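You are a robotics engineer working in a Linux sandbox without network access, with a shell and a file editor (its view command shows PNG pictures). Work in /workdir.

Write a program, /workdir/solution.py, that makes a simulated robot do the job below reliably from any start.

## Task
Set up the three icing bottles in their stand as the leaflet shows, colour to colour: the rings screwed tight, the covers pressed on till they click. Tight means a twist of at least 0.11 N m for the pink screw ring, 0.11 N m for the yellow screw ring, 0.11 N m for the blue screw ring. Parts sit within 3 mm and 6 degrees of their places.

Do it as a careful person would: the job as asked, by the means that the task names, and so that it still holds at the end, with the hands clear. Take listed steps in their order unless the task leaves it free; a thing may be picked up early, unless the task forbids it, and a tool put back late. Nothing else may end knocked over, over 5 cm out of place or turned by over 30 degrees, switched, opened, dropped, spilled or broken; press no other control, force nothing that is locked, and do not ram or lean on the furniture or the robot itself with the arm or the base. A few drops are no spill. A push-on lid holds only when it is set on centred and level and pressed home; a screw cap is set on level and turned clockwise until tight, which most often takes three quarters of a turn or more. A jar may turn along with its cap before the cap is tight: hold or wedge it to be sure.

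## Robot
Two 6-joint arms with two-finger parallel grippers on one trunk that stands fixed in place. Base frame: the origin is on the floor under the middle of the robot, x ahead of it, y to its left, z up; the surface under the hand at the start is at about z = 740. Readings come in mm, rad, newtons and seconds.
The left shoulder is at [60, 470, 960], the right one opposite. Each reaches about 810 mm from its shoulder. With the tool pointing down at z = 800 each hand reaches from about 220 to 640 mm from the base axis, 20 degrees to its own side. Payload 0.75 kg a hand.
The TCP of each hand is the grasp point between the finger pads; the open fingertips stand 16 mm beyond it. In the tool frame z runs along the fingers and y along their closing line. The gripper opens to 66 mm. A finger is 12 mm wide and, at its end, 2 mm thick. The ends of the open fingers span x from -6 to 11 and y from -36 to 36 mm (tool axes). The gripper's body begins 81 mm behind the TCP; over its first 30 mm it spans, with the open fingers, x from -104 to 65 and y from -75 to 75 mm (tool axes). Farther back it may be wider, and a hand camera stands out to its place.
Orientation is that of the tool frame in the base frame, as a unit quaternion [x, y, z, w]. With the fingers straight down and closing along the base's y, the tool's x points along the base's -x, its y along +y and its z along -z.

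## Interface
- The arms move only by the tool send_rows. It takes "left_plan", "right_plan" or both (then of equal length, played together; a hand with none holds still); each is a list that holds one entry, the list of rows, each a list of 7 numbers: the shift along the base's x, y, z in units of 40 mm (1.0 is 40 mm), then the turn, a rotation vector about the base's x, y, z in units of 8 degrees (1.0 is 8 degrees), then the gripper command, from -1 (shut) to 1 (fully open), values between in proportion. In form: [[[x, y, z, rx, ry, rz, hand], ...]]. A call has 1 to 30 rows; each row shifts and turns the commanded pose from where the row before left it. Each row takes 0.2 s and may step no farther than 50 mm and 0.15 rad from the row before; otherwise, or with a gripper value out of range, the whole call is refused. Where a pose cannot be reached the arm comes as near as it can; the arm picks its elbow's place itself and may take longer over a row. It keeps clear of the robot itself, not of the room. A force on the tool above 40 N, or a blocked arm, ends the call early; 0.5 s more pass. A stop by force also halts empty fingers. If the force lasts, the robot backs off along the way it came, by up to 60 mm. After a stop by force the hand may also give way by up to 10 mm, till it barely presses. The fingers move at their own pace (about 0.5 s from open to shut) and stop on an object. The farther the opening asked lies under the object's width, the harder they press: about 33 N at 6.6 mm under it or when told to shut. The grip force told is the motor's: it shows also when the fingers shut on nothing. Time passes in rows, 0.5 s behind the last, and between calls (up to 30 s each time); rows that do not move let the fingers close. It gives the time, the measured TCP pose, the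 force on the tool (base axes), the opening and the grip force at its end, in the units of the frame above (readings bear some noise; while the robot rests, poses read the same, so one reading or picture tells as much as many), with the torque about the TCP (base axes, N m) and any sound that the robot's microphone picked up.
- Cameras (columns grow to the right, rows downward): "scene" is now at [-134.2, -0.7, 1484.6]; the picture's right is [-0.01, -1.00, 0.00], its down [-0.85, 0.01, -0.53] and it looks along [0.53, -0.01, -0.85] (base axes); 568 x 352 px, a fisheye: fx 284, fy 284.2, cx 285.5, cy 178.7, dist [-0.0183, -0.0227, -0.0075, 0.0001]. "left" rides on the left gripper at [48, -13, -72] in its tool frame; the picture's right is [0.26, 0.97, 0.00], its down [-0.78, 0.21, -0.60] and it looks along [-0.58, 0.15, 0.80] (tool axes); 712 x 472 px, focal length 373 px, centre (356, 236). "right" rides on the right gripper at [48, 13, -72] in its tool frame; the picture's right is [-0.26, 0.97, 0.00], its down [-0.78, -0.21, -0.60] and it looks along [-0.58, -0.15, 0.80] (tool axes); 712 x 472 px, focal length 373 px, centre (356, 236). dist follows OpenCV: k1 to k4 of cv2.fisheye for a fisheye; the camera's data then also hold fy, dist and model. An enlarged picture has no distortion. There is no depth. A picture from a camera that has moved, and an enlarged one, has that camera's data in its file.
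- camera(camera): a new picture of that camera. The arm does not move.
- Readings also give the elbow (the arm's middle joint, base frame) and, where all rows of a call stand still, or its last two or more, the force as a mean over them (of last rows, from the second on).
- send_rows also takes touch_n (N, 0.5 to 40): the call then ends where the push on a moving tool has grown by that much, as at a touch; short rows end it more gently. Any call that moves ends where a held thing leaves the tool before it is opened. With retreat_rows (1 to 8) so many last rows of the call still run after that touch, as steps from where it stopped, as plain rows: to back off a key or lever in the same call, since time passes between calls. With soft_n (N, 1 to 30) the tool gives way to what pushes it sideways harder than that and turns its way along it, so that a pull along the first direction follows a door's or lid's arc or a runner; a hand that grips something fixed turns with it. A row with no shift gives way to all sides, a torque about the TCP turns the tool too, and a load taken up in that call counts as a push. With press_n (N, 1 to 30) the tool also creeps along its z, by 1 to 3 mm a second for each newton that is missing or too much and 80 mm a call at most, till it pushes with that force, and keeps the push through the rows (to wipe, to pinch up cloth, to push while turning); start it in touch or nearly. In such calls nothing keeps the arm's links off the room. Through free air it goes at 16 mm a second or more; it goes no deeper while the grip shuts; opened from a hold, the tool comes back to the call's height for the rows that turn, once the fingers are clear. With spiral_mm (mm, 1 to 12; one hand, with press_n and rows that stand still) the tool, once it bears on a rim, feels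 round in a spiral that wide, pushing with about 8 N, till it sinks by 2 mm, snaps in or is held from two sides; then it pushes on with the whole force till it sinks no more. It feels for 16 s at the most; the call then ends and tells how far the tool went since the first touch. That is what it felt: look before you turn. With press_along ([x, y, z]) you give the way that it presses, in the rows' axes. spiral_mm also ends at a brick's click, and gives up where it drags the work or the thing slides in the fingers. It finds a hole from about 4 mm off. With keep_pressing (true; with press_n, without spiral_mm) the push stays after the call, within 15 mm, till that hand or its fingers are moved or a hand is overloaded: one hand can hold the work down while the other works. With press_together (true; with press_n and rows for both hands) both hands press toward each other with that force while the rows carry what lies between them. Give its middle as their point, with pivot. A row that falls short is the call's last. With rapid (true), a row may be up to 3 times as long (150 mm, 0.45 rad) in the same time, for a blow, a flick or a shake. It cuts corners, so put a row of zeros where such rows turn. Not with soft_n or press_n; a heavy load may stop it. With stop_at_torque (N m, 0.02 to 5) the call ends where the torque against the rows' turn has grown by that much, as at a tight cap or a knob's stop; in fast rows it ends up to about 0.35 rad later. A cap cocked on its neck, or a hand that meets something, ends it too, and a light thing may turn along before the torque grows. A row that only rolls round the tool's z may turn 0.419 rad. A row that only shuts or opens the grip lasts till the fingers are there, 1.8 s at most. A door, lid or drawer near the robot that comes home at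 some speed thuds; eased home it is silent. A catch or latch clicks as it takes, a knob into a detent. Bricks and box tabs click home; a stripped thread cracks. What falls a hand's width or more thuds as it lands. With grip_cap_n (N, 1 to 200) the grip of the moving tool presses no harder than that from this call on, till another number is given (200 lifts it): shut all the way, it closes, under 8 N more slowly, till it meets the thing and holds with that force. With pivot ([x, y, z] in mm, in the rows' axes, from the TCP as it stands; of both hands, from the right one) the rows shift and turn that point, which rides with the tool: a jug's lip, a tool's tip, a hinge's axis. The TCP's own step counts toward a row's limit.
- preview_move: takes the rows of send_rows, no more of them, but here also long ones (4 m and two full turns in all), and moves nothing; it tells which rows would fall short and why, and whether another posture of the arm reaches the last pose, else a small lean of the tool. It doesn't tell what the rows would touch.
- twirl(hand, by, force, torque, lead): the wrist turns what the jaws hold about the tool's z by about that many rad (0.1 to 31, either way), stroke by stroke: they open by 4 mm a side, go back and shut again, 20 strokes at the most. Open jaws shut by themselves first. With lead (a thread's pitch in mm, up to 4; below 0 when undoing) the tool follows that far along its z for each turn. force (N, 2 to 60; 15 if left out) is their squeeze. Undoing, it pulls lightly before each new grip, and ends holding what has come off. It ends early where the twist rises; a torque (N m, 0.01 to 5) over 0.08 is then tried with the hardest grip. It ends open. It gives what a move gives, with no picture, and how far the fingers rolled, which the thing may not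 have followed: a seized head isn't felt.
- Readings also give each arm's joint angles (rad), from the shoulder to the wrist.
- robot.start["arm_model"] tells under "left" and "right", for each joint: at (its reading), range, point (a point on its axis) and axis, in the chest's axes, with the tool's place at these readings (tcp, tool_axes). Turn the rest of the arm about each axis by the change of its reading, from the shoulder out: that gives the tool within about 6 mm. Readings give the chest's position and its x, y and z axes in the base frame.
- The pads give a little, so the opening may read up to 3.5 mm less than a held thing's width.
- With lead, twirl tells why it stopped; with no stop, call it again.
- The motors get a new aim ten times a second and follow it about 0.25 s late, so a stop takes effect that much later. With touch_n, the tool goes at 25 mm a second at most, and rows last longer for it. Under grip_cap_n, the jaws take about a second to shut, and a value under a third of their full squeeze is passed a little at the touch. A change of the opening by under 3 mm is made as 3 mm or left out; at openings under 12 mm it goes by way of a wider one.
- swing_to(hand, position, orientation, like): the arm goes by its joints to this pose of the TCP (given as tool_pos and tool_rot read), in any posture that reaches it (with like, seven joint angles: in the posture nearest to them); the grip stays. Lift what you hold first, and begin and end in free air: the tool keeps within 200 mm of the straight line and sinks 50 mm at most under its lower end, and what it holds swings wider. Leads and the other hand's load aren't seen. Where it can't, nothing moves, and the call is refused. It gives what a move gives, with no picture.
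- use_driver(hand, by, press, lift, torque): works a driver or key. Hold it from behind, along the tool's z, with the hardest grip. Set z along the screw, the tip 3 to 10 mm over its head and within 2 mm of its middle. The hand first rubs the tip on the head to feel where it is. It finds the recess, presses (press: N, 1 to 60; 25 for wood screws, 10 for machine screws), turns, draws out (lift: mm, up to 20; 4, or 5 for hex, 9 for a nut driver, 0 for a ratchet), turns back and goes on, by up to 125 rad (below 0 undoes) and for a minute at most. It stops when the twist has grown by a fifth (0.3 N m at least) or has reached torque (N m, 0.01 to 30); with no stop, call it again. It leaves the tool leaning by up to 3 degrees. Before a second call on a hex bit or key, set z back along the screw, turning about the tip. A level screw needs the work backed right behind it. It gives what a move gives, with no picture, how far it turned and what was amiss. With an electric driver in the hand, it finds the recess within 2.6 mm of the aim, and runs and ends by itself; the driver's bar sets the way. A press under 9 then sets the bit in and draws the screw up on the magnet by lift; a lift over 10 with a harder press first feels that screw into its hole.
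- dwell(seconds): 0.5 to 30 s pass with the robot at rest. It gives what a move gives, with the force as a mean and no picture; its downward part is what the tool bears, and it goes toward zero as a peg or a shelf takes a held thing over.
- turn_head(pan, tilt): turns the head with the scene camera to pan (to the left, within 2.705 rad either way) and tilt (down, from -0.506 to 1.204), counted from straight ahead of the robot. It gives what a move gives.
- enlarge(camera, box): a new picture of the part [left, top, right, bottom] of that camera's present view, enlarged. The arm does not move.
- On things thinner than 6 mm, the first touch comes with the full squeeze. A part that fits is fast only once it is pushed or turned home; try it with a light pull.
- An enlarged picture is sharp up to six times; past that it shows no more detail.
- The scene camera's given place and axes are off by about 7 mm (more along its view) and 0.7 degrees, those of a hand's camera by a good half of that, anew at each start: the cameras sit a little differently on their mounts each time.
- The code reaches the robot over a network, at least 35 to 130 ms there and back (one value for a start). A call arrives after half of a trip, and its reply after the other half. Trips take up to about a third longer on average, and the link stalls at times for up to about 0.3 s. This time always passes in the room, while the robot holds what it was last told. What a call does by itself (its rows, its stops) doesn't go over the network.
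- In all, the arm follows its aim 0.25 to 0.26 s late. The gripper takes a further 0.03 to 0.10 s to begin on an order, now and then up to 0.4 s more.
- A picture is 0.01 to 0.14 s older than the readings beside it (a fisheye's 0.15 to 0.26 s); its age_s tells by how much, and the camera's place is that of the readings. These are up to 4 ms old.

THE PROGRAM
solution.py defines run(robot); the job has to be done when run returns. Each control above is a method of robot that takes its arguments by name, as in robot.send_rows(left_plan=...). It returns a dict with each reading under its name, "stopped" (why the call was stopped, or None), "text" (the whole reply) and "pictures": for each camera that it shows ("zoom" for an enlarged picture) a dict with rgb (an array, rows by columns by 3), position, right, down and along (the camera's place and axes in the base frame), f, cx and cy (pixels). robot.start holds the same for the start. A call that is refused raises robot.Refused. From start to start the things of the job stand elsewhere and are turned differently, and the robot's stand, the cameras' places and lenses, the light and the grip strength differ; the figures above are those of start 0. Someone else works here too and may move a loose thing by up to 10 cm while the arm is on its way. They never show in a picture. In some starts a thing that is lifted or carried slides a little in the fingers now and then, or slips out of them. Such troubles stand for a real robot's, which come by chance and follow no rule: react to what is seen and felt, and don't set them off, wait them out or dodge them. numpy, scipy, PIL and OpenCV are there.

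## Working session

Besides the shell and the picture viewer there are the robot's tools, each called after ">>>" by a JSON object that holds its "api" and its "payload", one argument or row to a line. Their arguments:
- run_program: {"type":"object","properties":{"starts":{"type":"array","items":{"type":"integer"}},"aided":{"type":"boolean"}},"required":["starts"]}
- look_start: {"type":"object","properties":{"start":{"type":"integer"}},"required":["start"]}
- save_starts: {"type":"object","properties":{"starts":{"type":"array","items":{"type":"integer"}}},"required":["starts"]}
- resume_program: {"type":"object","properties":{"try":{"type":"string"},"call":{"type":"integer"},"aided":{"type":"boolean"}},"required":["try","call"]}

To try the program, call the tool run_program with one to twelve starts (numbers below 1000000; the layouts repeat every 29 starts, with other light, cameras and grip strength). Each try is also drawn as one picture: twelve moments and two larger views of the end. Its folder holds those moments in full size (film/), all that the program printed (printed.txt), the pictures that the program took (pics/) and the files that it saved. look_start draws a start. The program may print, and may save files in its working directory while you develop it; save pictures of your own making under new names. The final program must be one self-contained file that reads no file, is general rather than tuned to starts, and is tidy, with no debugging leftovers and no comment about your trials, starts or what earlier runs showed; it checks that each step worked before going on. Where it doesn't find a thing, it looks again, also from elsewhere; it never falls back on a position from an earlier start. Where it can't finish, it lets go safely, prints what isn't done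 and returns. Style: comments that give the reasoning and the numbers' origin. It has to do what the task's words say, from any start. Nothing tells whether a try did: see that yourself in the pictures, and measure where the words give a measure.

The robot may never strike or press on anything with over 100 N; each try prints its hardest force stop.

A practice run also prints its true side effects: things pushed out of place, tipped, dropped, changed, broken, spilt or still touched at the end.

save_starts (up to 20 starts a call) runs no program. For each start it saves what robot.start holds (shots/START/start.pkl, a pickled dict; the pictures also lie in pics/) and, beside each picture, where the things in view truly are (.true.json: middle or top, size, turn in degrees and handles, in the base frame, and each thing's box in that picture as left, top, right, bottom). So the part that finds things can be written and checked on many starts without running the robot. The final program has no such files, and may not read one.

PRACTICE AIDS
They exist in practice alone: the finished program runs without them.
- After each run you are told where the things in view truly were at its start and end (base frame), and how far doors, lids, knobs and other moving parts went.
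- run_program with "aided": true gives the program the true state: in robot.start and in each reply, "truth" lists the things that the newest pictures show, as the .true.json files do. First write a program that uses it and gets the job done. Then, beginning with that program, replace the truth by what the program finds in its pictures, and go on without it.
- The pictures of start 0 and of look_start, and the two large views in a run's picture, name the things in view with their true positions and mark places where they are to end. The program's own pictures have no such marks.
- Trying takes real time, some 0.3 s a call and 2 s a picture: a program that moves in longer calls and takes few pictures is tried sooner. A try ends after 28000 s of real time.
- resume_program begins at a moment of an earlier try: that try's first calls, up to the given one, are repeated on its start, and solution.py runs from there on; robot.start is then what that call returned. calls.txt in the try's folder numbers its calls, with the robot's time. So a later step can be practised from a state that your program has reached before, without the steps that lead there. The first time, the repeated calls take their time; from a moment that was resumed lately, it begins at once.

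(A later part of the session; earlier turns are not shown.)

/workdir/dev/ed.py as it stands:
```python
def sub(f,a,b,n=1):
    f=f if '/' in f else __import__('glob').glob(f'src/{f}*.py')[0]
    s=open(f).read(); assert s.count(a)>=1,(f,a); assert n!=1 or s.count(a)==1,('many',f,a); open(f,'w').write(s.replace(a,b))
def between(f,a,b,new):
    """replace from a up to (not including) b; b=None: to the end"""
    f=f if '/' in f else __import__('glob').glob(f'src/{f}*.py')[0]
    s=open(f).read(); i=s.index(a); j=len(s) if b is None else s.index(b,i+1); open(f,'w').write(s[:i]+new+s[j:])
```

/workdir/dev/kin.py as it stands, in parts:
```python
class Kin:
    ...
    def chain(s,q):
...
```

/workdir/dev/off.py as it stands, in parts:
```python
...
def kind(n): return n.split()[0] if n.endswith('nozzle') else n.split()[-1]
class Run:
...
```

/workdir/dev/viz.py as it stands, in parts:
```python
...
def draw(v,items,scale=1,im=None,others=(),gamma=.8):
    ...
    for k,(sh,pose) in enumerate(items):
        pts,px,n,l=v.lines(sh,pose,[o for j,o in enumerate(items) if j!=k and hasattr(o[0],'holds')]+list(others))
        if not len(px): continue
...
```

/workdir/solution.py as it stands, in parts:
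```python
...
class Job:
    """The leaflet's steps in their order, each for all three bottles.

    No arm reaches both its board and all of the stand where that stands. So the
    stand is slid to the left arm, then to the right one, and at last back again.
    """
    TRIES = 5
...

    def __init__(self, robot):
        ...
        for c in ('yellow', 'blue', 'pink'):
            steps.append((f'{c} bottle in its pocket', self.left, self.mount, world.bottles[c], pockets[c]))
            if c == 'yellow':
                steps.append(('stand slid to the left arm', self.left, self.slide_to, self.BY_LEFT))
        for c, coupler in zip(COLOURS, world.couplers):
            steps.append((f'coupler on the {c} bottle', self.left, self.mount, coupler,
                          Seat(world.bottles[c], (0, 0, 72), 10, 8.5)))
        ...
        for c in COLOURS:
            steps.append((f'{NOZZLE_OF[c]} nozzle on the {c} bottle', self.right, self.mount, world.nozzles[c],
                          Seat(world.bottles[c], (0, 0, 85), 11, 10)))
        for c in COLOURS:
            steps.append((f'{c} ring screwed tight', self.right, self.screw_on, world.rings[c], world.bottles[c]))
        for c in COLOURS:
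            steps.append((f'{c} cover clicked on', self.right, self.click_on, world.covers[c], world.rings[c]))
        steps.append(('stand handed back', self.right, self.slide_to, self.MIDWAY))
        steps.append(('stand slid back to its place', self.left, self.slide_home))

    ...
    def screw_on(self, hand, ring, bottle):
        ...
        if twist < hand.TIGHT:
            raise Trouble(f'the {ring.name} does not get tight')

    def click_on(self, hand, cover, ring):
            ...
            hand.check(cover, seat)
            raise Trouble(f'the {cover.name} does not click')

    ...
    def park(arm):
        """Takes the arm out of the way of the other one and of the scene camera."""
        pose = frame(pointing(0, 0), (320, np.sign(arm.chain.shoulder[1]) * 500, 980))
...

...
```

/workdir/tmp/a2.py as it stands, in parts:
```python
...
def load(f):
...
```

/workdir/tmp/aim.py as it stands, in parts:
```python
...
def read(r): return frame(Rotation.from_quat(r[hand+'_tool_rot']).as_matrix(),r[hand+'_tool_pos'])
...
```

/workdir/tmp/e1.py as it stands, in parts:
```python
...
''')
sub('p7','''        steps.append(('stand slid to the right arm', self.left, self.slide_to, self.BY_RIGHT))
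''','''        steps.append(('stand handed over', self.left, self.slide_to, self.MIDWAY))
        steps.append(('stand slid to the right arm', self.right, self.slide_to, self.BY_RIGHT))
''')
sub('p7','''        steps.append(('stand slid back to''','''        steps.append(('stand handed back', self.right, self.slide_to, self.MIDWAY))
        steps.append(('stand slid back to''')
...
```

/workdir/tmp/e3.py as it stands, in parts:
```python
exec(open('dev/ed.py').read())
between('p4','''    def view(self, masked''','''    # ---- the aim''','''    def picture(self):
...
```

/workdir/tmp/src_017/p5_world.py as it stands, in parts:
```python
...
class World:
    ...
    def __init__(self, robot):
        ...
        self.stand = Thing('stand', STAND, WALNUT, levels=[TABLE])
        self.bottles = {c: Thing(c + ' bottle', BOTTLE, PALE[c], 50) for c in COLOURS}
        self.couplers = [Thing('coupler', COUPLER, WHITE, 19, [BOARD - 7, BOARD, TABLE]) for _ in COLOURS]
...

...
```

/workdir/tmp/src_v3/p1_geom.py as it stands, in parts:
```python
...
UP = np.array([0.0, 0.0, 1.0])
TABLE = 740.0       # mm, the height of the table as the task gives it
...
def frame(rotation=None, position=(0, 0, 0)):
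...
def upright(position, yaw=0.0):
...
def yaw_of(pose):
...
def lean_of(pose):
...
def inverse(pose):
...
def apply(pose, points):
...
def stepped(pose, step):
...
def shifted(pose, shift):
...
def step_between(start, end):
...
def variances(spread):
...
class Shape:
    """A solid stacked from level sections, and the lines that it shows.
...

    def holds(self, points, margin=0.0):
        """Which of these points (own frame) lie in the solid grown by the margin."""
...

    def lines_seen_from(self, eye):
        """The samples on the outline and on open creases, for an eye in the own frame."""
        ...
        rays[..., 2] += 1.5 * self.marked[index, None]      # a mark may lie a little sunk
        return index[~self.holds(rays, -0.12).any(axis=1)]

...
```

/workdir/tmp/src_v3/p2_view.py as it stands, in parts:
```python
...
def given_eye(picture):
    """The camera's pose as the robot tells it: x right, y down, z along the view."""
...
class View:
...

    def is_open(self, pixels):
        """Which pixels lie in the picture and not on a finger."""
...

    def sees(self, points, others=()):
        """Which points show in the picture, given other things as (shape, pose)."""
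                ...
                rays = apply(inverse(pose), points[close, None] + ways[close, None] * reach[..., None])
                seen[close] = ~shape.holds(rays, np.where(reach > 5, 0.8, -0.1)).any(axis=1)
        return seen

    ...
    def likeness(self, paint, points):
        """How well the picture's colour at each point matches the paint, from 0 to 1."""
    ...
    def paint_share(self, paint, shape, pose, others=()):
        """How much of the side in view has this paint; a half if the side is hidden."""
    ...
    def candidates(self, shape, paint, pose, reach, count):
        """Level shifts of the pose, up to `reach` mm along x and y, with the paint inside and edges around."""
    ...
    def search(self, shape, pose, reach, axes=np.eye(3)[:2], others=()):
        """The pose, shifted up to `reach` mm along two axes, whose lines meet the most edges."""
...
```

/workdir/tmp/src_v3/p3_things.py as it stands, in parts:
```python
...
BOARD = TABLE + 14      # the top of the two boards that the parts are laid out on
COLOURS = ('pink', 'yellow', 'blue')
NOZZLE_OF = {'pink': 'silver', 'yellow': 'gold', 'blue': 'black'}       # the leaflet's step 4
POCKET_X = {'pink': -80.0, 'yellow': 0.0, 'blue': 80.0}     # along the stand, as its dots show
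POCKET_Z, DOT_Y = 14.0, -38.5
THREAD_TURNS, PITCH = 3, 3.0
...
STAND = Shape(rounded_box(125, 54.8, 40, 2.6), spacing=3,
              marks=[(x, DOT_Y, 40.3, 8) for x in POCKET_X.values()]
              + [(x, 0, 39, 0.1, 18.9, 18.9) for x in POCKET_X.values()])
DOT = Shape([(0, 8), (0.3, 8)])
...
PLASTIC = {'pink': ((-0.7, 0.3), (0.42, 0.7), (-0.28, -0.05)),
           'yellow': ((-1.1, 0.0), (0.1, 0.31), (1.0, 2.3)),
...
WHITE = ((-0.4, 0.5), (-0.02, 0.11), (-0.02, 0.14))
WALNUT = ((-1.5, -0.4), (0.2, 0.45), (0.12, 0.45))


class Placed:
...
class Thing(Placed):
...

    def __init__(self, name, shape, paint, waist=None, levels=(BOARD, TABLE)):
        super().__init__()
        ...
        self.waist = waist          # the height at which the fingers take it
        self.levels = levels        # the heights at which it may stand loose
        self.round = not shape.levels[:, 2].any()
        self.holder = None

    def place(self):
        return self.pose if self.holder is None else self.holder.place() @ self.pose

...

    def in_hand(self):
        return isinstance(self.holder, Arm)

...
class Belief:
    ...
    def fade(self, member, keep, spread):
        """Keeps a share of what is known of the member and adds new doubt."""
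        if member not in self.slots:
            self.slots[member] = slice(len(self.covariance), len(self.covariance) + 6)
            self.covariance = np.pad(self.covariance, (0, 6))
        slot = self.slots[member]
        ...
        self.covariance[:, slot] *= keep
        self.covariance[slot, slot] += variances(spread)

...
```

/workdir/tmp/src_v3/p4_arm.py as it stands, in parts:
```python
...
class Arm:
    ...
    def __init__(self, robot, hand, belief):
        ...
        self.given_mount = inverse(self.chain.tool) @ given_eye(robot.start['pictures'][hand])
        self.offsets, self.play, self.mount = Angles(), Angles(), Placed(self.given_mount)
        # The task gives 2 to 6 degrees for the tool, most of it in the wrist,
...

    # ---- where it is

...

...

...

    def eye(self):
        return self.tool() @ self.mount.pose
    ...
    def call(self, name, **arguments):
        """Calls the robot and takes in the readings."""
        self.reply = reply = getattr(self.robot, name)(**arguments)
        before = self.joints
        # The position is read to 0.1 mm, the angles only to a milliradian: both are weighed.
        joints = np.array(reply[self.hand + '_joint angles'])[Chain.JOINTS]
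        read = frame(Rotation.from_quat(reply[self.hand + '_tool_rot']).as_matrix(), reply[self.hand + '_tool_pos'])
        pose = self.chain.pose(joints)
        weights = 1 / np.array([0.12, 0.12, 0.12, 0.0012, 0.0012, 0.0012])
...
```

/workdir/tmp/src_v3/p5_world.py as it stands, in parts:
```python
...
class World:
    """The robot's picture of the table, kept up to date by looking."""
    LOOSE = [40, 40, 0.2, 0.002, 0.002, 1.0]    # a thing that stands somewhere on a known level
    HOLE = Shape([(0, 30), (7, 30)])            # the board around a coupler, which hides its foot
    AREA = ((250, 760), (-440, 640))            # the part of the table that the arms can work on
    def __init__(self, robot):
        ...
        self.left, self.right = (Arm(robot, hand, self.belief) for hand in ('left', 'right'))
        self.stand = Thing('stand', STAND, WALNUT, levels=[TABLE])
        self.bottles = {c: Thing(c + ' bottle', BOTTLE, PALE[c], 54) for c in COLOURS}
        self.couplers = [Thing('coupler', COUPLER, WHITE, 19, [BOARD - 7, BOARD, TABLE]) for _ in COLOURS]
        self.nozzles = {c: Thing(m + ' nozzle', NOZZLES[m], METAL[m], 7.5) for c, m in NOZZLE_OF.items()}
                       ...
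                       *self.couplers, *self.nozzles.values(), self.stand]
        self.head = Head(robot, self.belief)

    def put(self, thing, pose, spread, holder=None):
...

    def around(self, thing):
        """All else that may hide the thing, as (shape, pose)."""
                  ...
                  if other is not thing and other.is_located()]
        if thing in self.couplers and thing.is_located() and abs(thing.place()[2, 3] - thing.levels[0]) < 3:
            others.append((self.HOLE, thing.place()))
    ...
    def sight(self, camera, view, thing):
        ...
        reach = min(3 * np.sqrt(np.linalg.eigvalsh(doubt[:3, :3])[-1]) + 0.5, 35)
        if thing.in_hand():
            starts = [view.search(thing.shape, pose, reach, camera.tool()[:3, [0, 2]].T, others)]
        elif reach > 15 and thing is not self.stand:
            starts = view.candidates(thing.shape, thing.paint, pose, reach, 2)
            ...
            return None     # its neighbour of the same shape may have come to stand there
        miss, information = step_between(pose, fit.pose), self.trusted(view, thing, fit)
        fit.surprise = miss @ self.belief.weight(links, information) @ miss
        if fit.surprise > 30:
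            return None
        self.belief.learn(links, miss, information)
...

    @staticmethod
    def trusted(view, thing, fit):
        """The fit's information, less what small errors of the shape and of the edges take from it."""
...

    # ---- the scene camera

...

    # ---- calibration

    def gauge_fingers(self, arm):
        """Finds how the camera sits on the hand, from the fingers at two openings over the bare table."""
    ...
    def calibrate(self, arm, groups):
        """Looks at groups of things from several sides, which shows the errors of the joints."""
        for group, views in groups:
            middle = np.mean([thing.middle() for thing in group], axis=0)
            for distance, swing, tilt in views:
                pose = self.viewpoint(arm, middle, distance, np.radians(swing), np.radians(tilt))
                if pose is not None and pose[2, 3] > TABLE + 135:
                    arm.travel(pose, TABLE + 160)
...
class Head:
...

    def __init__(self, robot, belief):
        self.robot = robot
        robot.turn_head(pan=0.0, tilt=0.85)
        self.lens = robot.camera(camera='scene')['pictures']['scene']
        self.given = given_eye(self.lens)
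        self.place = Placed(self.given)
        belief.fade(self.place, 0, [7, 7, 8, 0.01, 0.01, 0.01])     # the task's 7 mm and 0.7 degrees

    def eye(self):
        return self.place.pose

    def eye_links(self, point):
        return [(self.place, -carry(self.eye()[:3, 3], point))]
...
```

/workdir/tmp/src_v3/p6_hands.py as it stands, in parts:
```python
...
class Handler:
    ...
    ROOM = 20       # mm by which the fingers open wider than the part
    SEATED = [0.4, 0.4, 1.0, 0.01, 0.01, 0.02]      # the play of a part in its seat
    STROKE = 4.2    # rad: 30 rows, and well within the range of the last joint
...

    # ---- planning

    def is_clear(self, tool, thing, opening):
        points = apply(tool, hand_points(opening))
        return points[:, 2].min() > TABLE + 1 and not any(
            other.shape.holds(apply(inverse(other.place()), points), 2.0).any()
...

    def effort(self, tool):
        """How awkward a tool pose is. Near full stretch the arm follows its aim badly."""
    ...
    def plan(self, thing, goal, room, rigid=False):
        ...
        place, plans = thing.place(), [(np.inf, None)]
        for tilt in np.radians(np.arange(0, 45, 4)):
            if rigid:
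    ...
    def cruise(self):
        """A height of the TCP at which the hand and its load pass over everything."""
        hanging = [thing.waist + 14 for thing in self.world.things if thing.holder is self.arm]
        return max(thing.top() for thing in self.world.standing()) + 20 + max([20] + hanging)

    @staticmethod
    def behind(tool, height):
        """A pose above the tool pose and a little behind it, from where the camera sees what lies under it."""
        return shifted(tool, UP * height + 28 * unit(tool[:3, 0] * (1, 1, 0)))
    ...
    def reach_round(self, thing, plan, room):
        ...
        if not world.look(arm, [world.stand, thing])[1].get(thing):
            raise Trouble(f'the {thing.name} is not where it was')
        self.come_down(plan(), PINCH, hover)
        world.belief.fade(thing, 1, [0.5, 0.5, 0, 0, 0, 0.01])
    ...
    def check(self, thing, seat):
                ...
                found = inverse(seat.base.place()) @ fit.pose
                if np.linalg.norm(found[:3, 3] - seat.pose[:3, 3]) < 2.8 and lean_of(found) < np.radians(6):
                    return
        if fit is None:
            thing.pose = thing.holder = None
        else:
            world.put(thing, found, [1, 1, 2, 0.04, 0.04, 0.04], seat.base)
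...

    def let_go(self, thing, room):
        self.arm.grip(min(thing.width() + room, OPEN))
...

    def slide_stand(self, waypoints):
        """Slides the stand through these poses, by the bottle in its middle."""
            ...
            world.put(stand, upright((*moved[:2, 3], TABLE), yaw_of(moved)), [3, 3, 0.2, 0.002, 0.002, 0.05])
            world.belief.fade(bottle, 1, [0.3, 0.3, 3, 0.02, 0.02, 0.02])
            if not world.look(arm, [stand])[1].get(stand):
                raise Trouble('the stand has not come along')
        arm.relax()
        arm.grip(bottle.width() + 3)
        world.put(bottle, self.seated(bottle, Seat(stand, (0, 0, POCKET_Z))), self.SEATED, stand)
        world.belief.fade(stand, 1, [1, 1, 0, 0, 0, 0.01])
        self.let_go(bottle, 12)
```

```bash
cd /workdir && python3 - <<'E'
import pickle,glob
for d in sorted(glob.glob('runs/030*'))[:3]:
    s,c=pickle.load(open(d+'/calls.pkl','rb'))
    names={}
    for t in s.get('truth') or []: names[t['name']]=t
    for n,k,r in c:
        for t in r.get('truth') or []: names.setdefault(t['name'],t)
    print(d,[ (n,t.get('centre'),t.get('size'),t.get('yaw')) for n,t in names.items() if not any(w in n for w in('icing','nozzle','ring','coupler')) or 'board' in n])
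E
cat tmp/sv.py; cat tmp/d5.py | head -30; df -h . | tail -1
```

```text
runs/030_start1 [('bottle stand', [523.0, 115.0, 760.0], [250.0, 110.0, 40.0], -92.0), ('nozzle board', [548.0, -173.0, 747.0], [220.0, 240.0, 14.0], -90.0), ('bottle board', [576.0, 416.0, 747.0], [220.0, 240.0, 14.0], -83.0), ('red tea towel', [567.0, 646.0, 763.0], None, None), ('blue washing tub', [568.0, 642.0, 772.0], [164.0, 244.0, 65.0], -90.0), ('candle leaflet', [837.0, 357.0, 873.0], [420.0, 193.0, 265.0], -90.0), ('teal t-shirt', [629.0, -505.0, 775.0], None, None)]
runs/030_start10 [('bottle stand', [520.0, 95.0, 760.0], [250.0, 110.0, 40.0], -80.0), ('nozzle board', [548.0, -173.0, 747.0], [220.0, 240.0, 14.0], -90.0), ('teal t-shirt', [629.0, -505.0, 775.0], None, None), ('bottle board', [580.0, 405.0, 747.0], [220.0, 240.0, 14.0], -95.0), ('red tea towel', [567.0, 646.0, 763.0], None, None), ('blue washing tub', [568.0, 642.0, 772.0], [164.0, 244.0, 65.0], -90.0), ('candle leaflet', [837.0, 357.0, 873.0], [420.0, 193.0, 265.0], -90.0)]
runs/030_start2 [('bottle stand', [511.0, 111.0, 760.0], [250.0, 110.0, 40.0], -95.0), ('nozzle board', [548.0, -173.0, 747.0], [220.0, 240.0, 14.0], -90.0), ('bottle board', [585.0, 415.0, 747.0], [220.0, 240.0, 14.0], -93.0), ('red tea towel', [567.0, 646.0, 763.0], None, None), ('blue washing tub', [568.0, 642.0, 772.0], [164.0, 244.0, 65.0], -90.0), ('candle leaflet', [837.0, 357.0, 873.0], [420.0, 193.0, 265.0], -90.0), ('teal t-shirt', [629.0, -505.0, 775.0], None, None)]
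exec(open('dev/off.py').read())
def scene_views(R):
    """all stitched scene views of a run, with the call number"""
    out=[]; zs=[]; lens=None
    for i,(n,k,c) in enumerate(R.calls+[('end',{}, {})]):
        if n=='camera' and k['camera']=='scene': lens=c['pictures']['scene']
        if n=='enlarge': zs.append(unpng(c['pictures']['zoom']))
        elif zs:
            v=View(stitched(zs,1800),given_eye(lens)); v.gauge_grey(); out.append((i,v)); zs=[]
    return out
exec(open('dev/off.py').read())
W={'silver nozzle':METAL['silver'],'gold nozzle':METAL['gold'],'black nozzle':METAL['black'],'coupler':WHITE,'stand':WALNUT}
for c in COLOURS: W[c+' bottle']=PALE[c]; W[c+' ring']=W[c+' cover']=PLASTIC[c]
S={};C={}
for r in sorted(glob.glob(sys.argv[1])):
    R=Run(r); cnt={}; grey={}
    for i,(n,k,c) in enumerate(R.calls):
        if n=='camera' and k['camera'] in('left','right'):
            cnt[k['camera']]=cnt.get(k['camera'],0)+1
            if cnt[k['camera']]==2:
                p=R.pic(i+1); v=View(p,given_eye(p)); h=k['camera']
                Fingers(66).hide(v,given_eye(p)@inverse(inverse(Chain(R.start,h).tool)@given_eye(R.start['pictures'][h]))); grey[h]=v.gauge_grey()
    for rec in R.views[::2]:
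        v=R.view(rec); v.grey=grey[R.calls[rec['call']-1][1]['camera']]
        for k,(a,p) in enumerate(rec['things']):
            sh=shape_of(a); others=[(shape_of(b),q) for j,(b,q) in enumerate(rec['things']) if j!=k]
            pts,px,nn,l=v.lines(sh,p,others)
            if l.sum()<60: continue
            m,cl=v.nearest_edges(px,nn,1.2)
            if l@((abs(m)<1.5)*cl)/l.sum()<.55: continue
            f=v.face(sh,p,others)
            if len(f)<3: continue
            S.setdefault(a,[]).append(v.paint_share(W[a],sh,p,others))
            logs=np.log((sampled(v.smooth,v.project(f))+3)/(v.grey+3)); C.setdefault(a,[]).append(logs@np.array([[1/3]*3,[1,-1,0],[0,1,-1]]).T)
for a in sorted(S): print('%-14s'%a,len(S[a]),np.percentile(S[a],[0,5,50]),np.percentile(np.vstack(C[a]),[5,95],axis=0).T.ravel(),np.ravel(W[a]))
/dev/vda        252G  5.6G   76G   7% /
```

```bash
cd /workdir && cat > tmp/e_a.py <<'E'
exec(open('dev/ed.py').read())
# ---- things
sub('p3',"WALNUT = ((-1.5, -0.4), (0.2, 0.45), (0.12, 0.45))","WALNUT = ((-1.5, -0.4), (0.2, 0.45), (0.12, 0.45))\nBEECH = ((-0.5, 0.1), (0.19, 0.3), (0.28, 0.42))")
sub('p3',"""    def __init__(self, name, shape, paint, waist=None, levels=(BOARD, TABLE)):""","""    def __init__(self, name, shape, paint, waist=None, level=BOARD):""")
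sub('p3',"""        self.levels = levels        # the heights at which it may stand loose
""","""        self.level = level          # the height of its underside as it is laid out
""")
sub('p3',"""        self.holder = None

    def place""","""        self.holder = None
        self.missed_at = None       # where a hand has last come for it in vain

    def place""")
sub('p3',"""    def in_hand(self):""","""    def lose(self):
        self.missed_at = self.place()[:3, 3]
        self.pose = self.holder = None

    def in_hand(self):""")
sub('p3','''        """Keeps a share of what is known of the member and adds new doubt."""''','''        """Keeps a share of what is known of the member and adds new doubt.

        The spread is six independent errors, or rows of steps of which each is one error.
        """''')
sub('p3',"self.covariance[slot, slot] += variances(spread)","self.covariance[slot, slot] += variances(spread) if np.ndim(spread) == 1 else np.transpose(spread) @ spread")
# ---- arm
between('p4',"        self.offsets, self.play, self.mount = Angles()","    # ---- where it is",'''        self.offsets, self.play, self.mount = Angles(), Angles(), Placed()
        self.forget_calibration()

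    def forget_calibration(self):
        """The task gives 2 to 6 degrees for the tool, most of it in the wrist, and for the camera
        on its mount about 4 mm, more along its view, and 0.4 degrees."""
        self.offsets.value, self.play.value, self.mount.pose = np.zeros(6), np.zeros(6), self.given_mount
        self.belief.fade(self.offsets, 0, np.radians([1, 0.7, 0.7, 2, 1.5, 3.5]))
        self.belief.fade(self.play, 0, self.PLAY)
        self.belief.fade(self.mount, 0, [3.5, 3, 4, 0.005, 0.005, 0.005])

''')
sub('p4',"""        self.reply = reply = getattr(self.robot, name)(**arguments)
""","""        try:
            self.reply = reply = getattr(self.robot, name)(**arguments)
        except self.robot.Refused as refusal:
            self.guess_aim()
            raise Trouble(f'the robot refused a move of the {self.hand} arm: {refusal}') from None
""")
# ---- world
sub('p5',"""    LOOSE = [40, 40, 0.2, 0.002, 0.002, 1.0]    # a thing that stands somewhere on a known level
""","")
sub('p5',"WALNUT, levels=[TABLE])","WALNUT, level=TABLE)")
sub('p5',"PALE[c], 54)","PALE[c], 50)")
sub('p5',"WHITE, 19, [BOARD - 7, BOARD, TABLE])","WHITE, 19, BOARD - 7)")
sub('p5',"""        self.head = Head(robot, self.belief)
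""","""        self.boards = []        # as (shape, pose)
        self.head = Head(robot, self.belief)
""")
sub('p5',"thing.place()[2, 3] - thing.levels[0]) < 3","thing.place()[2, 3] - thing.level) < 3")
sub('p5',"""    def around(self, thing):""",'''    def is_free(self, points, margin, but=()):
        """Whether the points keep this far from the boards and from all but the given things."""
        solids = self.boards + [(thing.shape, thing.place()) for thing in self.standing() if thing not in but]
        return not any(shape.holds(apply(inverse(pose), points), margin).any() for shape, pose in solids)

    def around(self, thing):''')
between('p5',"        if thing.in_hand():\n            starts =","        elif reach > 15",'''        if thing.in_hand():     # it may have slid down in the fingers, and its walls match at any height
            starts = [view.search(thing.shape, shifted(pose, -slide * pose[:3, 2]), reach,
                                  camera.tool()[:3, [0, 2]].T, others) for slide in (0, 3, 6, 9)]
''')
sub('p5',"""        miss, information = step_between(pose, fit.pose), self.trusted(view, thing, fit)
""","""        miss, information = step_between(pose, fit.pose), self.trusted(view, thing, fit)
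        if thing.in_hand() and miss[:3] @ pose[:3, 2] < -1.5:
            self.belief.fade(thing, 1, [np.r_[4 * thing.pose[:3, 2], 0, 0, 0]])
""")
between('p5',"    # ---- the scene camera","    # ---- calibration",'''    # ---- finding things anew

    def find(self, view, thing, middle, reach):
        """Poses of the thing within reach of the point (x, y) that match the picture, best first."""
        found = []
        for start in view.candidates(thing.shape, thing.paint, upright((*middle, thing.level)), reach,
                                     24 if thing.paint in (WHITE, METAL['silver']) else 10):     # these are common
            if any(other.shape.holds(apply(inverse(other.place()), start[:3, 3] + UP * thing.shape.height / 2), 5)
                   for other in self.standing() if other is not self.stand):
                continue
            others = self.around(thing) + [(self.HOLE, start)] * (thing in self.couplers)
            for yaw in [0] if thing.round else np.radians([-30, 0, 30]):
                guess = view.search(thing.shape, start @ upright((0, 0, 0), yaw), 5, others=others)
                fit = view.fit(thing.shape, guess, variances([6, 6, 6, 0.01, 0.01, 0.2]), others, 3)
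                merit = fit.support * view.paint_share(thing.paint, thing.shape, fit.pose, others)
                if merit > 0.55 and fit.length > 25:
                    found.append((merit, upright(view.at_height(fit.pose[:3, 3], thing.level), yaw_of(fit.pose))))
        return [pose for _, pose in sorted(found, key=lambda pair: -pair[0])]

    def find_stand(self, view, middle, reach):
        """Poses of the stand that its three dots allow."""
        dots = [[pose[:2, 3] for pose in
                 self.find(view, Thing('dot', DOT, PLASTIC[c], level=TABLE + STAND.height), middle, reach)]
                for c in COLOURS]
        return [upright((*yellow, TABLE), np.arctan2(*(blue - pink)[::-1])) @ upright((0, -DOT_Y, 0))
                for pink, yellow, blue in itertools.product(*dots)
                if abs(np.linalg.norm(blue - pink) - 160) < 10 and np.linalg.norm(pink + blue - 2 * yellow) < 12]

    def find_boards(self, view):
        """The rectangles that the boards cover: there wood shows both at a board's top and at its foot."""
        pitch = 4
        grid = np.stack(np.meshgrid(*(np.arange(*span, pitch) for span in self.AREA), [BOARD]), axis=-1)[:, :, 0]
        wood = np.minimum(view.likeness(BEECH, grid), view.likeness(BEECH, grid - 12 * UP)) > 0.5
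        wood[wood] = view.sees(grid[wood], [(STAND, self.stand.pose)] * self.stand.is_located())
        count, labels = cv2.connectedComponents(cv2.morphologyEx(np.uint8(wood), cv2.MORPH_OPEN, np.ones((3, 3))))
        self.boards = []
        for points in (grid[labels == label] for label in range(1, count)):
            if len(points) * pitch ** 2 > 120 ** 2:
                middle, size, angle = cv2.minAreaRect(np.float32(points[:, :2]))
                shape = Shape([(z, pitch / 2, *np.divide(size, 2)) for z in (0, BOARD - TABLE)], spacing=100)
                self.boards.append((shape, upright((*middle, TABLE), np.radians(angle))))

    def discover(self, camera, view, thing, middle, reach):
        """Seeks a loose thing whose place is not known, and ties it to the errors of the camera that finds it."""
        view.eye = camera.eye()
        poses = self.find_stand(view, middle, reach) if thing is self.stand else self.find(view, thing, middle, reach)
        if camera is self.head and thing.missed_at is not None:     # the hand has had the closer look
            poses = [pose for pose in poses if np.linalg.norm((pose[:3, 3] - thing.missed_at)[:2]) > 10]
        if not poses:
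            return
        pose = poses[0]
        if len(self.boards) > 1 and not any(shape.holds(apply(inverse(board), pose[:3, 3]), 1)
                                            for shape, board in self.boards):
            pose = frame(pose[:3, :3], view.at_height(pose[:3, 3], TABLE))
        self.put(thing, pose, [40, 40, 0.2 if thing.missed_at is None else 4, 0.002, 0.002, 1])
        fit = view.fit(thing.shape, pose, variances([6, 6, 6, 0.01, 0.01, 0.1]), self.around(thing), 4)
        self.belief.learn(thing.links(pose[:3, 3]) + camera.eye_links(pose[:3, 3]),
                          step_between(pose, fit.pose), self.trusted(view, thing, fit))

    def survey(self):
        """Looks over the whole table with the scene camera. Tells whether a thing stands in a new place."""
        view = self.head.view(self.AREA)
        whole = np.mean(self.AREA, axis=1), np.ptp(self.AREA, axis=1) / 2
        loose = [thing for thing in self.things if thing.holder is None]
        earlier = [thing.pose[:3, 3] for thing in loose if thing.pose is not None]
        for thing in loose:
            if thing.pose is not None and not self.sight(self.head, view, thing):
                thing.pose = None
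        if self.stand.pose is None:
            self.discover(self.head, view, self.stand, *whole)
        self.find_boards(view)
        for thing in loose:
            if thing.pose is None and thing is not self.stand:
                self.discover(self.head, view, thing, *whole)
        return any(all(np.linalg.norm(thing.pose[:3, 3] - place) > 5 for place in earlier)
                   for thing in loose if thing.pose is not None)

    def seek(self, arm, thing):
        """Goes over the table with the hand's camera till it finds the thing, nearest its last place first."""
        last = arm.chain.shoulder + (480, 0, 0) if thing.missed_at is None else thing.missed_at
        points = np.array(list(itertools.product((380, 560), range(-340, 511, 170), [BOARD])))
        for point in sorted(points, key=lambda point: np.linalg.norm(point - last)):
            pose = self.viewpoint(arm, point, 290, 0, 0.1)
            if pose is not None and not thing.is_located():
                arm.travel(pose, TABLE + 200)
                self.discover(arm, self.look(arm)[0], thing, point[:2], 130)
        if not thing.is_located():
            raise Trouble(f'the {thing.name} is not to be found')

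''')
sub('p5',"""        for group, views in groups:
            middle = np.mean([thing.middle() for thing in group], axis=0)
""","""        for group, views in groups:
            if not any(thing.is_located() for thing in group):
                self.seek(arm, group[0])
            middle = np.mean([thing.middle() for thing in group if thing.is_located()], axis=0)
""")
sub('p5',"""    def gauge_fingers(self, arm):""",'''    def forget(self):
        for camera in (self.left, self.right, self.head):
            camera.forget_calibration()
        for thing in self.things:
            thing.pose = None

    def gauge_fingers(self, arm):''')
between('p5',"    def __init__(self, robot, belief):\n        self.robot = robot\n        robot.turn_head","    def eye(self):",'''    def __init__(self, robot, belief):
        self.robot, self.belief = robot, belief
        robot.turn_head(pan=0.0, tilt=0.85)
        self.lens = robot.camera(camera='scene')['pictures']['scene']
        self.place = Placed()
        self.forget_calibration()

    def forget_calibration(self):
        self.place.pose = given_eye(self.lens)
        self.belief.fade(self.place, 0, [7, 7, 8, 0.01, 0.01, 0.01])    # the task's 7 mm and 0.7 degrees

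''')
sub('p2',"""    def is_open(self, pixels):""",'''    def at_height(self, point, z):
        """The point at this height that shows in the same place."""
        sight = point - self.eye[:3, 3]
        return point + sight * (z - point[2]) / sight[2]

    def is_open(self, pixels):''')
# ---- hands
sub('p6',"SEATED = [0.4, 0.4, 1.0,","SEATED = [0.4, 0.4, 0.4,")
between('p6',"        return points[:, 2].min() > TABLE + 1 and not any(","    def effort","        return points[:, 2].min() > TABLE + 1 and self.world.is_free(points, 2, [thing])\n\n")
sub('p6',"np.arange(0, 45, 4)","np.arange(0, 49, 4)")
between('p6',"        hanging = [thing.waist","    @staticmethod\n    def behind",'''        hanging = [thing.waist + 14 for thing in self.world.things if thing.holder is self.arm]
        tallest = max(thing.top() if thing.is_located() else TABLE + 140       # a finished bottle in its pocket
                      for thing in self.world.things if not thing.in_hand())
        return tallest + 20 + max([20] + hanging)

''')
sub('p6',"""            raise Trouble(f'the {thing.name} is not where it was')
        self.come_down(plan()""","""            if thing.holder is None:
                thing.lose()
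            raise Trouble(f'the {thing.name} is not where it was')
        self.come_down(plan()""")
sub('p6',"""                if np.linalg.norm(found[:3, 3] - seat.pose[:3, 3]) < 2.8 and lean_of(found) < np.radians(6):
                    return
        if fit is None:
            thing.pose = thing.holder = None
""","""                miss = found[:3, 3] - seat.pose[:3, 3]
                miss[2] = max(miss[2], 0)       # it cannot lie below its seat
                if np.linalg.norm(miss) < 2.8 and lean_of(found) < np.radians(6):
                    return
        if fit is None:
            thing.lose()
""")
sub('p6',"""    def let_go(self, thing, room):""",'''    def put_down(self, thing):
        """Stands the held thing on a free spot of the table in front of this arm's shoulder."""
        world, arm = self.world, self.arm
        spots = [upright((x, arm.chain.shoulder[1] * share, TABLE)) for share in (0.8, 0.95) for x in (350, 290)]
        spot = next((spot for spot in spots if world.is_free(spot[:3, 3], 45)), spots[0])
        tool = self.tool_for(thing, spot)
        arm.travel(shifted(tool, UP * 35), self.cruise())
        arm.slide(shifted(tool, UP * 12), 3)
        for _ in range(2):
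            if arm.feel_down(20, 5):
                break
        arm.grip(thing.width() + 3)
        world.put(thing, upright((*thing.place()[:2, 3], TABLE), yaw_of(thing.place())), [3, 3, 0.2, 0.002, 0.002, 0.05])
        self.let_go(thing, 14)

    def let_go(self, thing, room):''')
between('p6',"            world.belief.fade(bottle, 1, [0.3, 0.3, 3, 0.02",None,'''            world.belief.fade(bottle, 1, [0.3, 0.3, 3, 0.02, 0.02, 0.02])
            world.look(arm, [stand])
        arm.relax()
        arm.grip(bottle.width() + 3)
        pocket = Seat(stand, (0, 0, POCKET_Z), 26)
        world.put(bottle, self.seated(bottle, pocket), self.SEATED, stand)
        world.belief.fade(stand, 1, [2, 2, 0, 0, 0, 0.02])
        self.let_go(bottle, 12)
        self.check(bottle, pocket)
        if np.linalg.norm(stand.pose[:3, 3] - goal[:3, 3]) > 20:
            raise Trouble('the stand has not come along')
''')
E
python3 tmp/e_a.py && cat > src/p7_job.py <<'E'


# ---------------------------------------------------------------- the job

class Job:
    """The leaflet's steps in their order, each for all three bottles.

    No arm reaches both its board and all of the stand where that stands. So the
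    stand is slid to the left arm, then to the right one, and at last back again.
    """
    TRIES = 6
    # All pockets then lie within 480 mm of that arm's shoulder, where it follows its aim well.
    BY_LEFT, MIDWAY, BY_RIGHT = (340, 160), (330, 0), (335, -160)

    def __init__(self, robot):
        self.world = world = World(robot)
        self.hands = left, right = Handler(world, world.left), Handler(world, world.right)
        self.home = None        # the stand's pose before it was first slid
        self.spot = None        # where the stand has been slid for the work at hand
        self.steps = steps = []
        for c in ('yellow', 'blue', 'pink'):
            steps.append((f'{c} bottle in its pocket', left, self.mount, world.bottles[c],
                          Seat(world.stand, (POCKET_X[c], 0, POCKET_Z), 26, 28)))
            if c == 'yellow':
                steps.append(('stand slid to the left arm', left, self.slide_to, self.BY_LEFT))
        for c, coupler in zip(COLOURS, world.couplers):
            steps.append((f'coupler on the {c} bottle', left, self.mount, coupler,
                          Seat(world.bottles[c], (0, 0, 72), 10, 8.5)))
        steps.append(('stand handed over', left, self.slide_to, self.MIDWAY))
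        steps.append(('stand slid to the right arm', right, self.slide_to, self.BY_RIGHT))
        for c in COLOURS:
            steps.append((f'{NOZZLE_OF[c]} nozzle on the {c} bottle', right, self.mount, world.nozzles[c],
                          Seat(world.bottles[c], (0, 0, 85), 11, 10)))
        for c in COLOURS:
            steps.append((f'{c} ring screwed tight', right, self.screw_on, world.rings[c], world.bottles[c]))
        for c in COLOURS:
            steps.append((f'{c} cover clicked on', right, self.click_on, world.covers[c], world.rings[c]))
        steps.append(('stand handed back', right, self.slide_to, self.MIDWAY))
        steps.append(('stand slid back to its place', left, self.slide_home))

    # ---- the steps; each can be taken up again after a mishap

    def mount(self, hand, thing, seat):
        if not thing.in_hand():
            self.world.seek(hand.arm, thing)
            hand.pick(thing, seat)
        hand.set_in(thing, seat)
        hand.check(thing, seat)

    def screw_on(self, hand, ring, bottle):
        tight = Seat(bottle, (0, 0, 71), THREAD_TURNS * PITCH + 6)
        loose = Seat(bottle, (0, 0, 71 + THREAD_TURNS * PITCH), 8, 12)
        if ring.holder is not bottle or ring.pose[2, 3] > loose.pose[2, 3] + 2:
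            self.mount(hand, ring, loose)
        twist = hand.screw(ring, tight)
        hand.check(ring, tight)
        if twist < hand.TIGHT:
            raise Trouble(f'the {ring.name} does not get tight')

    def click_on(self, hand, cover, ring):
        seat = Seat(ring, (0, 0, 20), 5.5, 3)       # it rests a millimetre above where it clicks
        if cover.holder is not ring or cover.pose[2, 3] > seat.pose[2, 3] + 2:
            hand.arm.sounds = ''
            self.mount(hand, cover, seat)
        if not hand.press(cover):
            hand.check(cover, seat)
            raise Trouble(f'the {cover.name} does not click')

    def slide_to(self, hand, spot):
        """Slides the stand to the spot, or as much nearer the robot as the boards make it necessary."""
        self.overlook(hand)
        pose = self.world.stand.pose
        if self.home is None:
            self.home = pose
        routes = []
        for x in range(spot[0], 255, -10):
            # From between the boards it first comes straight toward the robot.
            places = [(x, pose[1, 3])] * int(pose[0, 3] > x + 30) + [(x, spot[1])]
            routes.append([upright((*place, TABLE), self.squared(pose)) for place in places])
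        self.slide(hand, routes)
        self.spot = spot, self.world.stand.pose

    def slide_home(self, hand):
        """Slides the stand back to its place, or as near it as there is room."""
        self.overlook(hand)
        pose = self.world.stand.pose
        shifts = sorted(itertools.product(range(0, -151, -10), range(-60, 61, 10), [0]), key=np.linalg.norm)
        goals = [shifted(self.home, shift) for shift in shifts]
        self.slide(hand, [[upright((pose[0, 3], goal[1, 3], TABLE), self.squared(pose)), goal] for goal in goals])

    @staticmethod
    def squared(pose):
        return np.copysign(np.pi / 2, yaw_of(pose))

    def slide(self, hand, routes):
        """Takes the first of the routes that has room to spare, or else the first that has room at all."""
        self.spot = None
        for margin in (15, 8, 2, -5, -20):
            for route in routes:
                if hand.has_room(route, margin):
                    return hand.slide_stand(route)
        raise Trouble('there is no room to slide the stand')

    # ---- keeping track

    def prepare(self):
        """Calibrates the arms and the cameras on the things of the job.

        A thing that is moved meanwhile would pass for an error of an arm; then it is all done again.
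        """
        world = self.world
        world.forget()
        for arm in (world.left, world.right):
            side = np.sign(arm.chain.shoulder[1])
            arm.travel(frame(pointing(-side * np.pi / 2, 0), (330, side * 230, 960)), 960)
            world.gauge_fingers(arm)
            self.park(arm)
        world.survey()
        bottles, rings, nozzles = (list(kind.values()) for kind in (world.bottles, world.rings, world.nozzles))
        world.calibrate(world.left, [(bottles, [(260, 0, 10), (230, 45, 0), (230, -45, 5)]),
                                     (world.couplers, [(220, 0, 0)]),
                                     ([world.stand], [(280, 0, 10), (250, 55, 10), (220, -30, 15)])])
        self.park(world.left)
        world.calibrate(world.right, [(rings, [(280, 0, 10), (240, 50, 0), (240, -50, 10), (220, 0, 25)]),
                                      ([world.stand], [(330, 0, 25)]),
                                      (nozzles, [(220, -20, 0)])])
        self.park(world.right)
        return not world.survey()

    @staticmethod
    def park(arm):
        """Takes the arm out of the way of the other one and of the scene camera."""
        pose = frame(pointing(0, 0), (320, np.sign(arm.chain.shoulder[1]) * 500, 980))
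        if np.linalg.norm(arm.tool()[:3, 3] - pose[:3, 3]) > 40:
            arm.travel(pose, 980)

    def overlook(self, hand):
        self.park(hand.arm)
        self.world.survey()
        self.world.seek(hand.arm, self.world.stand)

    def recover(self, hand, afresh):
        """Gets the hand clear after a mishap and looks over the table. Afresh, it first puts its part down."""
        hand.get_clear()
        self.overlook(hand)
        strayed = self.spot and np.linalg.norm((self.world.stand.pose - self.spot[1])[:3, 3]) > 40
        if hand.load() and (afresh or strayed):
            hand.put_down(hand.load())
        if strayed:
            self.slide_to(hand, self.spot[0])

    def next_step(self):
        _, hand, action, *arguments = self.steps[0]
        for attempt in range(self.TRIES):
            try:
                if attempt:
                    self.recover(hand, attempt % 2 == 0)
                for other in self.hands:
                    if other is not hand:
                        self.park(other.arm)
                action(hand, *arguments)
                del self.steps[0]
                return
            except Trouble:
                if attempt == self.TRIES - 1:
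                    raise

    def work(self):
        for attempt in range(3):
            try:
                if self.prepare():
                    break
            except Trouble:
                if attempt == 2:
                    raise
        while self.steps:
            self.next_step()

    def leave(self):
        """Leaves both hands empty and out of the way."""
        for hand in self.hands:
            try:
                hand.get_clear()
                if hand.load():
                    hand.put_down(hand.load())
                self.park(hand.arm)
            except Trouble as trouble:
                print(f'The {hand.arm.hand} hand could not be put away: {trouble}.')


def run(robot):
    job = Job(robot)
    try:
        job.work()
    except Trouble as trouble:
        print(f'Stopped: {trouble}.')
    job.leave()
    print('Not done: ' + ', '.join(step[0] for step in job.steps) + '.' if job.steps else 'All three bottles are set up.')
E
python3 - <<'E'
exec(open('/workdir/dev/ed.py').read())
import os; os.chdir('/workdir')
sub('p6',"""    # ---- planning
""",'''    def load(self):
        return next((thing for thing in self.world.things if thing.holder is self.arm), None)

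    def get_clear(self):
        """Takes the strain off the arm, and opens the fingers unless they carry a part."""
        arm = self.arm
        arm.relax()
        if self.load() and not self.grips(self.load()):
            self.load().lose()
        if arm.asked_opening == 0 and not self.load():
            arm.grip(min(arm.opening + 10, OPEN))

    # ---- planning
''')
sub('p6',"""        hanging = [thing.waist + 14 for thing in self.world.things if thing.holder is self.arm]
""","")
sub('p6',"return tallest + 20 + max([20] + hanging)","return tallest + 34 + (self.load().waist if self.load() else 6)")
sub('p6',"""    def slide_stand(self, waypoints):""",'''    def has_room(self, waypoints, margin):
        """Whether the stand keeps this far from all else on its way. It may begin nearer than that."""
        world = self.world
        rim = STAND.points[np.abs(STAND.points[:, 2] - STAND.levels[2, 0]) < 0.01][::2]
        rim = np.vstack([rim, rim + 20 * UP])
        riders = [thing for thing in world.things if thing.root() is world.stand]
        poses = [world.stand.pose] + waypoints
        poses = [stepped(start, step_between(start, end) * share)
                 for start, end in zip(poses, poses[1:]) for share in np.linspace(0, 1, 11)]
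        at_first = margin if world.is_free(apply(poses[0], rim), margin, riders) else -5
        return all(world.is_free(apply(pose, rim), at_first if k < 8 else margin, riders) for k, pose in enumerate(poses))

    def slide_stand(self, waypoints):''')
E
python3 -c "
import glob
src=''.join(open(f).read() for f in sorted(glob.glob('/workdir/src/p[0-9]*.py')))
compile(src,'x','exec')"; python3 -m pyflakes --version 2>&1 | head -1
```

```text
python3.13: No module named pyflakes
```

```bash
cd /workdir && cat > tmp/e_b.py <<'E'
exec(open('dev/ed.py').read())
between('p1',"    def holds(self, points, margin=0.0):","    def lines_seen_from",'''    def distance(self, points):
        """About how far outside the solid each point (own frame) lies; below zero inside."""
        z = points[..., 2]
        radius, half_x, half_y = (np.interp(z, self.levels[:, 0], self.levels[:, k]) for k in (1, 2, 3))
        x, y = np.abs(points[..., 0]) - half_x, np.abs(points[..., 1]) - half_y
        out = np.hypot(np.maximum(x, 0), np.maximum(y, 0)) + np.minimum(np.maximum(x, y), 0) - radius
        return np.maximum(out, np.maximum(-z, z - self.height))

''')
sub('p1',"index[~self.holds(rays, -0.12).any(axis=1)]","index[self.distance(rays).min(axis=1) > -0.12]")
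sub('p2',"seen[close] = ~shape.holds(rays, np.where(reach > 5, 0.8, -0.1)).any(axis=1)","seen[close] = np.all(shape.distance(rays) > np.where(reach > 5, 0.8, -0.1), axis=1)")
between('p5',"    def is_free(self","    def around(self",'''    def clearance(self, points, but=()):
        """How far each point is from the table's boards and from all but the given things."""
        solids = self.boards + [(thing.shape, thing.place()) for thing in self.standing() if thing not in but]
        return np.min([shape.distance(apply(inverse(pose), points)) for shape, pose in solids], axis=0, initial=1000)

''')
sub('p5',"""            if any(other.shape.holds(apply(inverse(other.place()), start[:3, 3] + UP * thing.shape.height / 2), 5)
                   for other in self.standing() if other is not self.stand):
                continue
""","""            if self.clearance(start[:3, 3] + UP * max(thing.shape.height - 4, 0), [self.stand]) < 5:
                continue        # another thing is known to stand there
""")
sub('p5',"""        if len(self.boards) > 1 and not any(shape.holds(apply(inverse(board), pose[:3, 3]), 1)
                                            for shape, board in self.boards):
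""","""        if len(self.boards) > 1 and self.clearance(pose[:3, 3], self.things) > 1:
""")
between('p5',"        last = arm.chain.shoulder + (480","    # ---- calibration",'''        last = arm.chain.shoulder + (480, 0, 0) if thing.missed_at is None else thing.missed_at
        points = sorted(np.array(list(itertools.product((380, 560), range(-340, 511, 170), [BOARD]))),
                        key=lambda point: np.linalg.norm(point - last))
        while not thing.is_located():
            if not points:
                raise Trouble(f'the {thing.name} is not to be found')
            point = points.pop(0)
            pose = self.viewpoint(arm, point, 290, 0, 0.1)
            if pose is not None:
                arm.travel(pose, TABLE + 200)
                self.discover(arm, self.look(arm)[0], thing, point[:2], 130)

''')
sub('p6',"self.world.is_free(points, 2, [thing])","self.world.clearance(points, [thing]).min() > 2")
sub('p6',"""        spot = next((spot for spot in spots if world.is_free(spot[:3, 3], 45)), spots[0])
""","""        spot = max(spots, key=lambda spot: min(world.clearance(spot[:3, 3]), 60))
""")
between('p6',"    def has_room(self","    def slide_stand",'''    def crowding(self, waypoints):
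        """By how much, on average, the stand would come nearer than 12 mm to anything on this way."""
        world = self.world
        rim = STAND.points[np.abs(STAND.points[:, 2] - STAND.levels[2, 0]) < 0.01][::2] + 4 * UP
        poses = [world.stand.pose] + waypoints
        rims = [apply(stepped(start, step_between(start, end) * share), rim)
                for start, end in zip(poses, poses[1:]) for share in np.linspace(0.1, 1, 10)]
        riders = [thing for thing in world.things if thing.root() is world.stand]
        return np.mean(np.maximum(12 - world.clearance(np.array(rims), riders).min(axis=1), 0))

''')
between('p6',"        pocket = Seat(stand, (0, 0, POCKET_Z), 26)",None,'''        world.put(bottle, self.seated(bottle, Seat(stand, (0, 0, POCKET_Z))), self.SEATED, stand)
        world.belief.fade(stand, 1, [2, 2, 0, 0, 0, 0.02])
        self.let_go(bottle, 12)
        if not world.look(arm, [stand])[1].get(stand) or np.linalg.norm((stand.pose - goal)[:3, 3]) > 20:
            raise Trouble('the stand has not come along')
''')
between('p7',"    def slide_to(self","    # ---- keeping track",'''    def slide_to(self, hand, spot):
        """Slides the stand to the spot, or nearer the robot if something is in the way."""
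        self.overlook(hand)
        pose = self.world.stand.pose
        if self.home is None:
            self.home = pose
        routes = []
        for x in range(spot[0], 255, -10):
            # From between the boards it first comes straight toward the robot.
            places = [(x, pose[1, 3])] * int(pose[0, 3] > spot[0] + 40) + [(x, spot[1])]
            routes.append([upright((*place, TABLE), self.squared(pose)) for place in places])
        self.slide(hand, routes)
        self.spot = spot, self.world.stand.pose

    def slide_home(self, hand):
        """Slides the stand back to its place, or as near it as there is room."""
        self.overlook(hand)
        pose = self.world.stand.pose
        shifts = sorted(itertools.product(range(0, -151, -10), range(-60, 61, 10), [0]), key=np.linalg.norm)
        goals = [shifted(self.home, shift) for shift in shifts]
        self.slide(hand, [[upright((pose[0, 3], goal[1, 3], TABLE), self.squared(pose)), goal] for goal in goals])

    @staticmethod
    def squared(pose):
        return np.copysign(np.pi / 2, yaw_of(pose))

    def slide(self, hand, routes):
        """Takes the route with the most room; of two that are about as good, the one that ends nearer the first."""
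        self.spot = None
        hand.slide_stand(min(routes, key=lambda route: hand.crowding(route)
                             + 0.02 * np.linalg.norm((route[-1] - routes[0][-1])[:3, 3])))

''')
sub('p7',"""        self.park(world.right)
        return not world.survey()
""","""        self.park(world.right)
        return not self.overlook(self.hands[0])
""")
sub('p7',"""        self.park(hand.arm)
        self.world.survey()
        self.world.seek(hand.arm, self.world.stand)
""",'''        """Brings the picture of the table up to date. Tells whether something has been moved."""
        self.park(hand.arm)
        moved = self.world.survey()
        self.world.seek(hand.arm, self.world.stand)
        return moved
''')
sub('p7',"""                if attempt == 2:
                    raise
""","""                if attempt == 2:
                    raise
                self.leave()
""")
E
python3 tmp/e_b.py; grep -n "holds\|is_free\|levels\[0\]" src/*.py dev/viz.py dev/dbg.py dev/j1.py; sed -i "s/hasattr(o\[0\],'holds')/hasattr(o[0],'distance')/" dev/viz.py
cat > tmp/b1.py <<'E'
exec(open('tmp/sv.py').read())
class Fake:
    def __init__(s,R): s.start=R.start; s.lens=[c for n,k,c in R.calls if n=='camera' and k['camera']=='scene'][0]
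    def turn_head(s,**k): pass
    def camera(s,**k): return s.lens
for r in sys.argv[1:]:
  for d in sorted(glob.glob('runs/'+r+'*')):
    R=Run(d); vs=scene_views(R); w=World(Fake(R))
    tr={}
    for t in R.start.get('truth') or []: tr.setdefault(t['name'],t)
    for n,k,c in R.calls[:vs[0][0]]:
        for t in c.get('truth') or []: tr.setdefault(t['name'],t)
    def hv(area,v=vs[0][1]): v.eye=w.head.eye(); return v
    w.head.view=hv; t0=time.time(); m=w.survey(); t1=time.time()
    sh=w.stand.pose[:2,3]-tr['bottle stand']['centre'][:2]
    print(d[5:],'%.1fs'%(t1-t0),[t.name for t in w.things if t.pose is None],[t.name for t in w.things if t.pose is not None and abs(t.pose[2,3]-t.level)>1],[( (p[:2,3]-sh).round().tolist(),(2*s.levels[0,2:]+4).round().tolist(),round(np.degrees(yaw_of(p)))) for s,p in w.boards],tr['bottle board']['centre'][:2],tr['bottle board']['yaw'],'again',w.survey(),[t.name for t in w.things if t.pose is None])
E
python3 tmp/b1.py 029 030
```

```text
src/p2_view.py:139:        `pixels` holds a row of trial places for each of the normals.
src/p6_hands.py:284:        The square pocket holds the bottle. The hand stays at one height, at which it has the
dev/viz.py:8:        pts,px,n,l=v.lines(sh,pose,[o for j,o in enumerate(items) if j!=k and hasattr(o[0],'holds')]+list(others))
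029_start0 7.4s [] [] [([526.0, -160.0], [216.0, 232.0], 90), ([535.0, 415.0], [221.0, 235.0], 84)] [550.0, 413.0] -96.0 again False []
029_start3 8.0s [] [] [([554.0, -168.0], [220.0, 244.0], 90), ([567.0, 423.0], [225.0, 244.0], 83)] [555.0, 415.0] -97.0 again False []
029_start4 8.0s [] [] [([540.0, -166.0], [216.0, 232.0], 90), ([574.0, 417.0], [237.0, 223.0], 3)] [584.0, 414.0] -88.0 again False []
029_start7 8.5s [] [] [([550.0, -172.0], [220.0, 240.0], 90), ([558.0, 398.0], [216.0, 232.0], 90)] [555.0, 401.0] -91.0 again False []
030_start1 7.8s [] [] [([561.0, -175.0], [224.0, 244.0], 90), ([585.0, 422.0], [244.0, 226.0], 9)] [576.0, 416.0] -83.0 again False []
030_start10 9.1s [] [] [([550.0, -177.0], [241.0, 222.0], 1), ([570.0, 398.0], [219.0, 239.0], 86)] [580.0, 405.0] -95.0 again False []
030_start2 7.4s [] [] [([548.0, -166.0], [220.0, 240.0], 90), ([591.0, 423.0], [223.0, 242.0], 87)] [585.0, 415.0] -93.0 again False []
030_start5 7.4s [] [] [([551.0, -180.0], [220.0, 240.0], 90), ([576.0, 408.0], [241.0, 220.0], 9)] [578.0, 418.0] -81.0 again False []
030_start6 7.9s [] [] [([551.0, -170.0], [220.0, 240.0], 90), ([584.0, 426.0], [223.0, 242.0], 86)] [580.0, 419.0] -94.0 again False []
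030_start7 7.6s [] [] [([550.0, -172.0], [220.0, 240.0], 90), ([558.0, 398.0], [216.0, 232.0], 90)] [555.0, 401.0] -91.0 again False []
030_start8 8.1s [] [] [([538.0, -164.0], [216.0, 232.0], 90), ([573.0, 404.0], [223.0, 239.0], 82)] [583.0, 395.0] -98.0 again False []
030_start9 7.3s [] [] [([544.0, -165.0], [216.0, 236.0], 90), ([570.0, 411.0], [224.0, 240.0], 90)] [572.0, 403.0] -89.0 again False []
```

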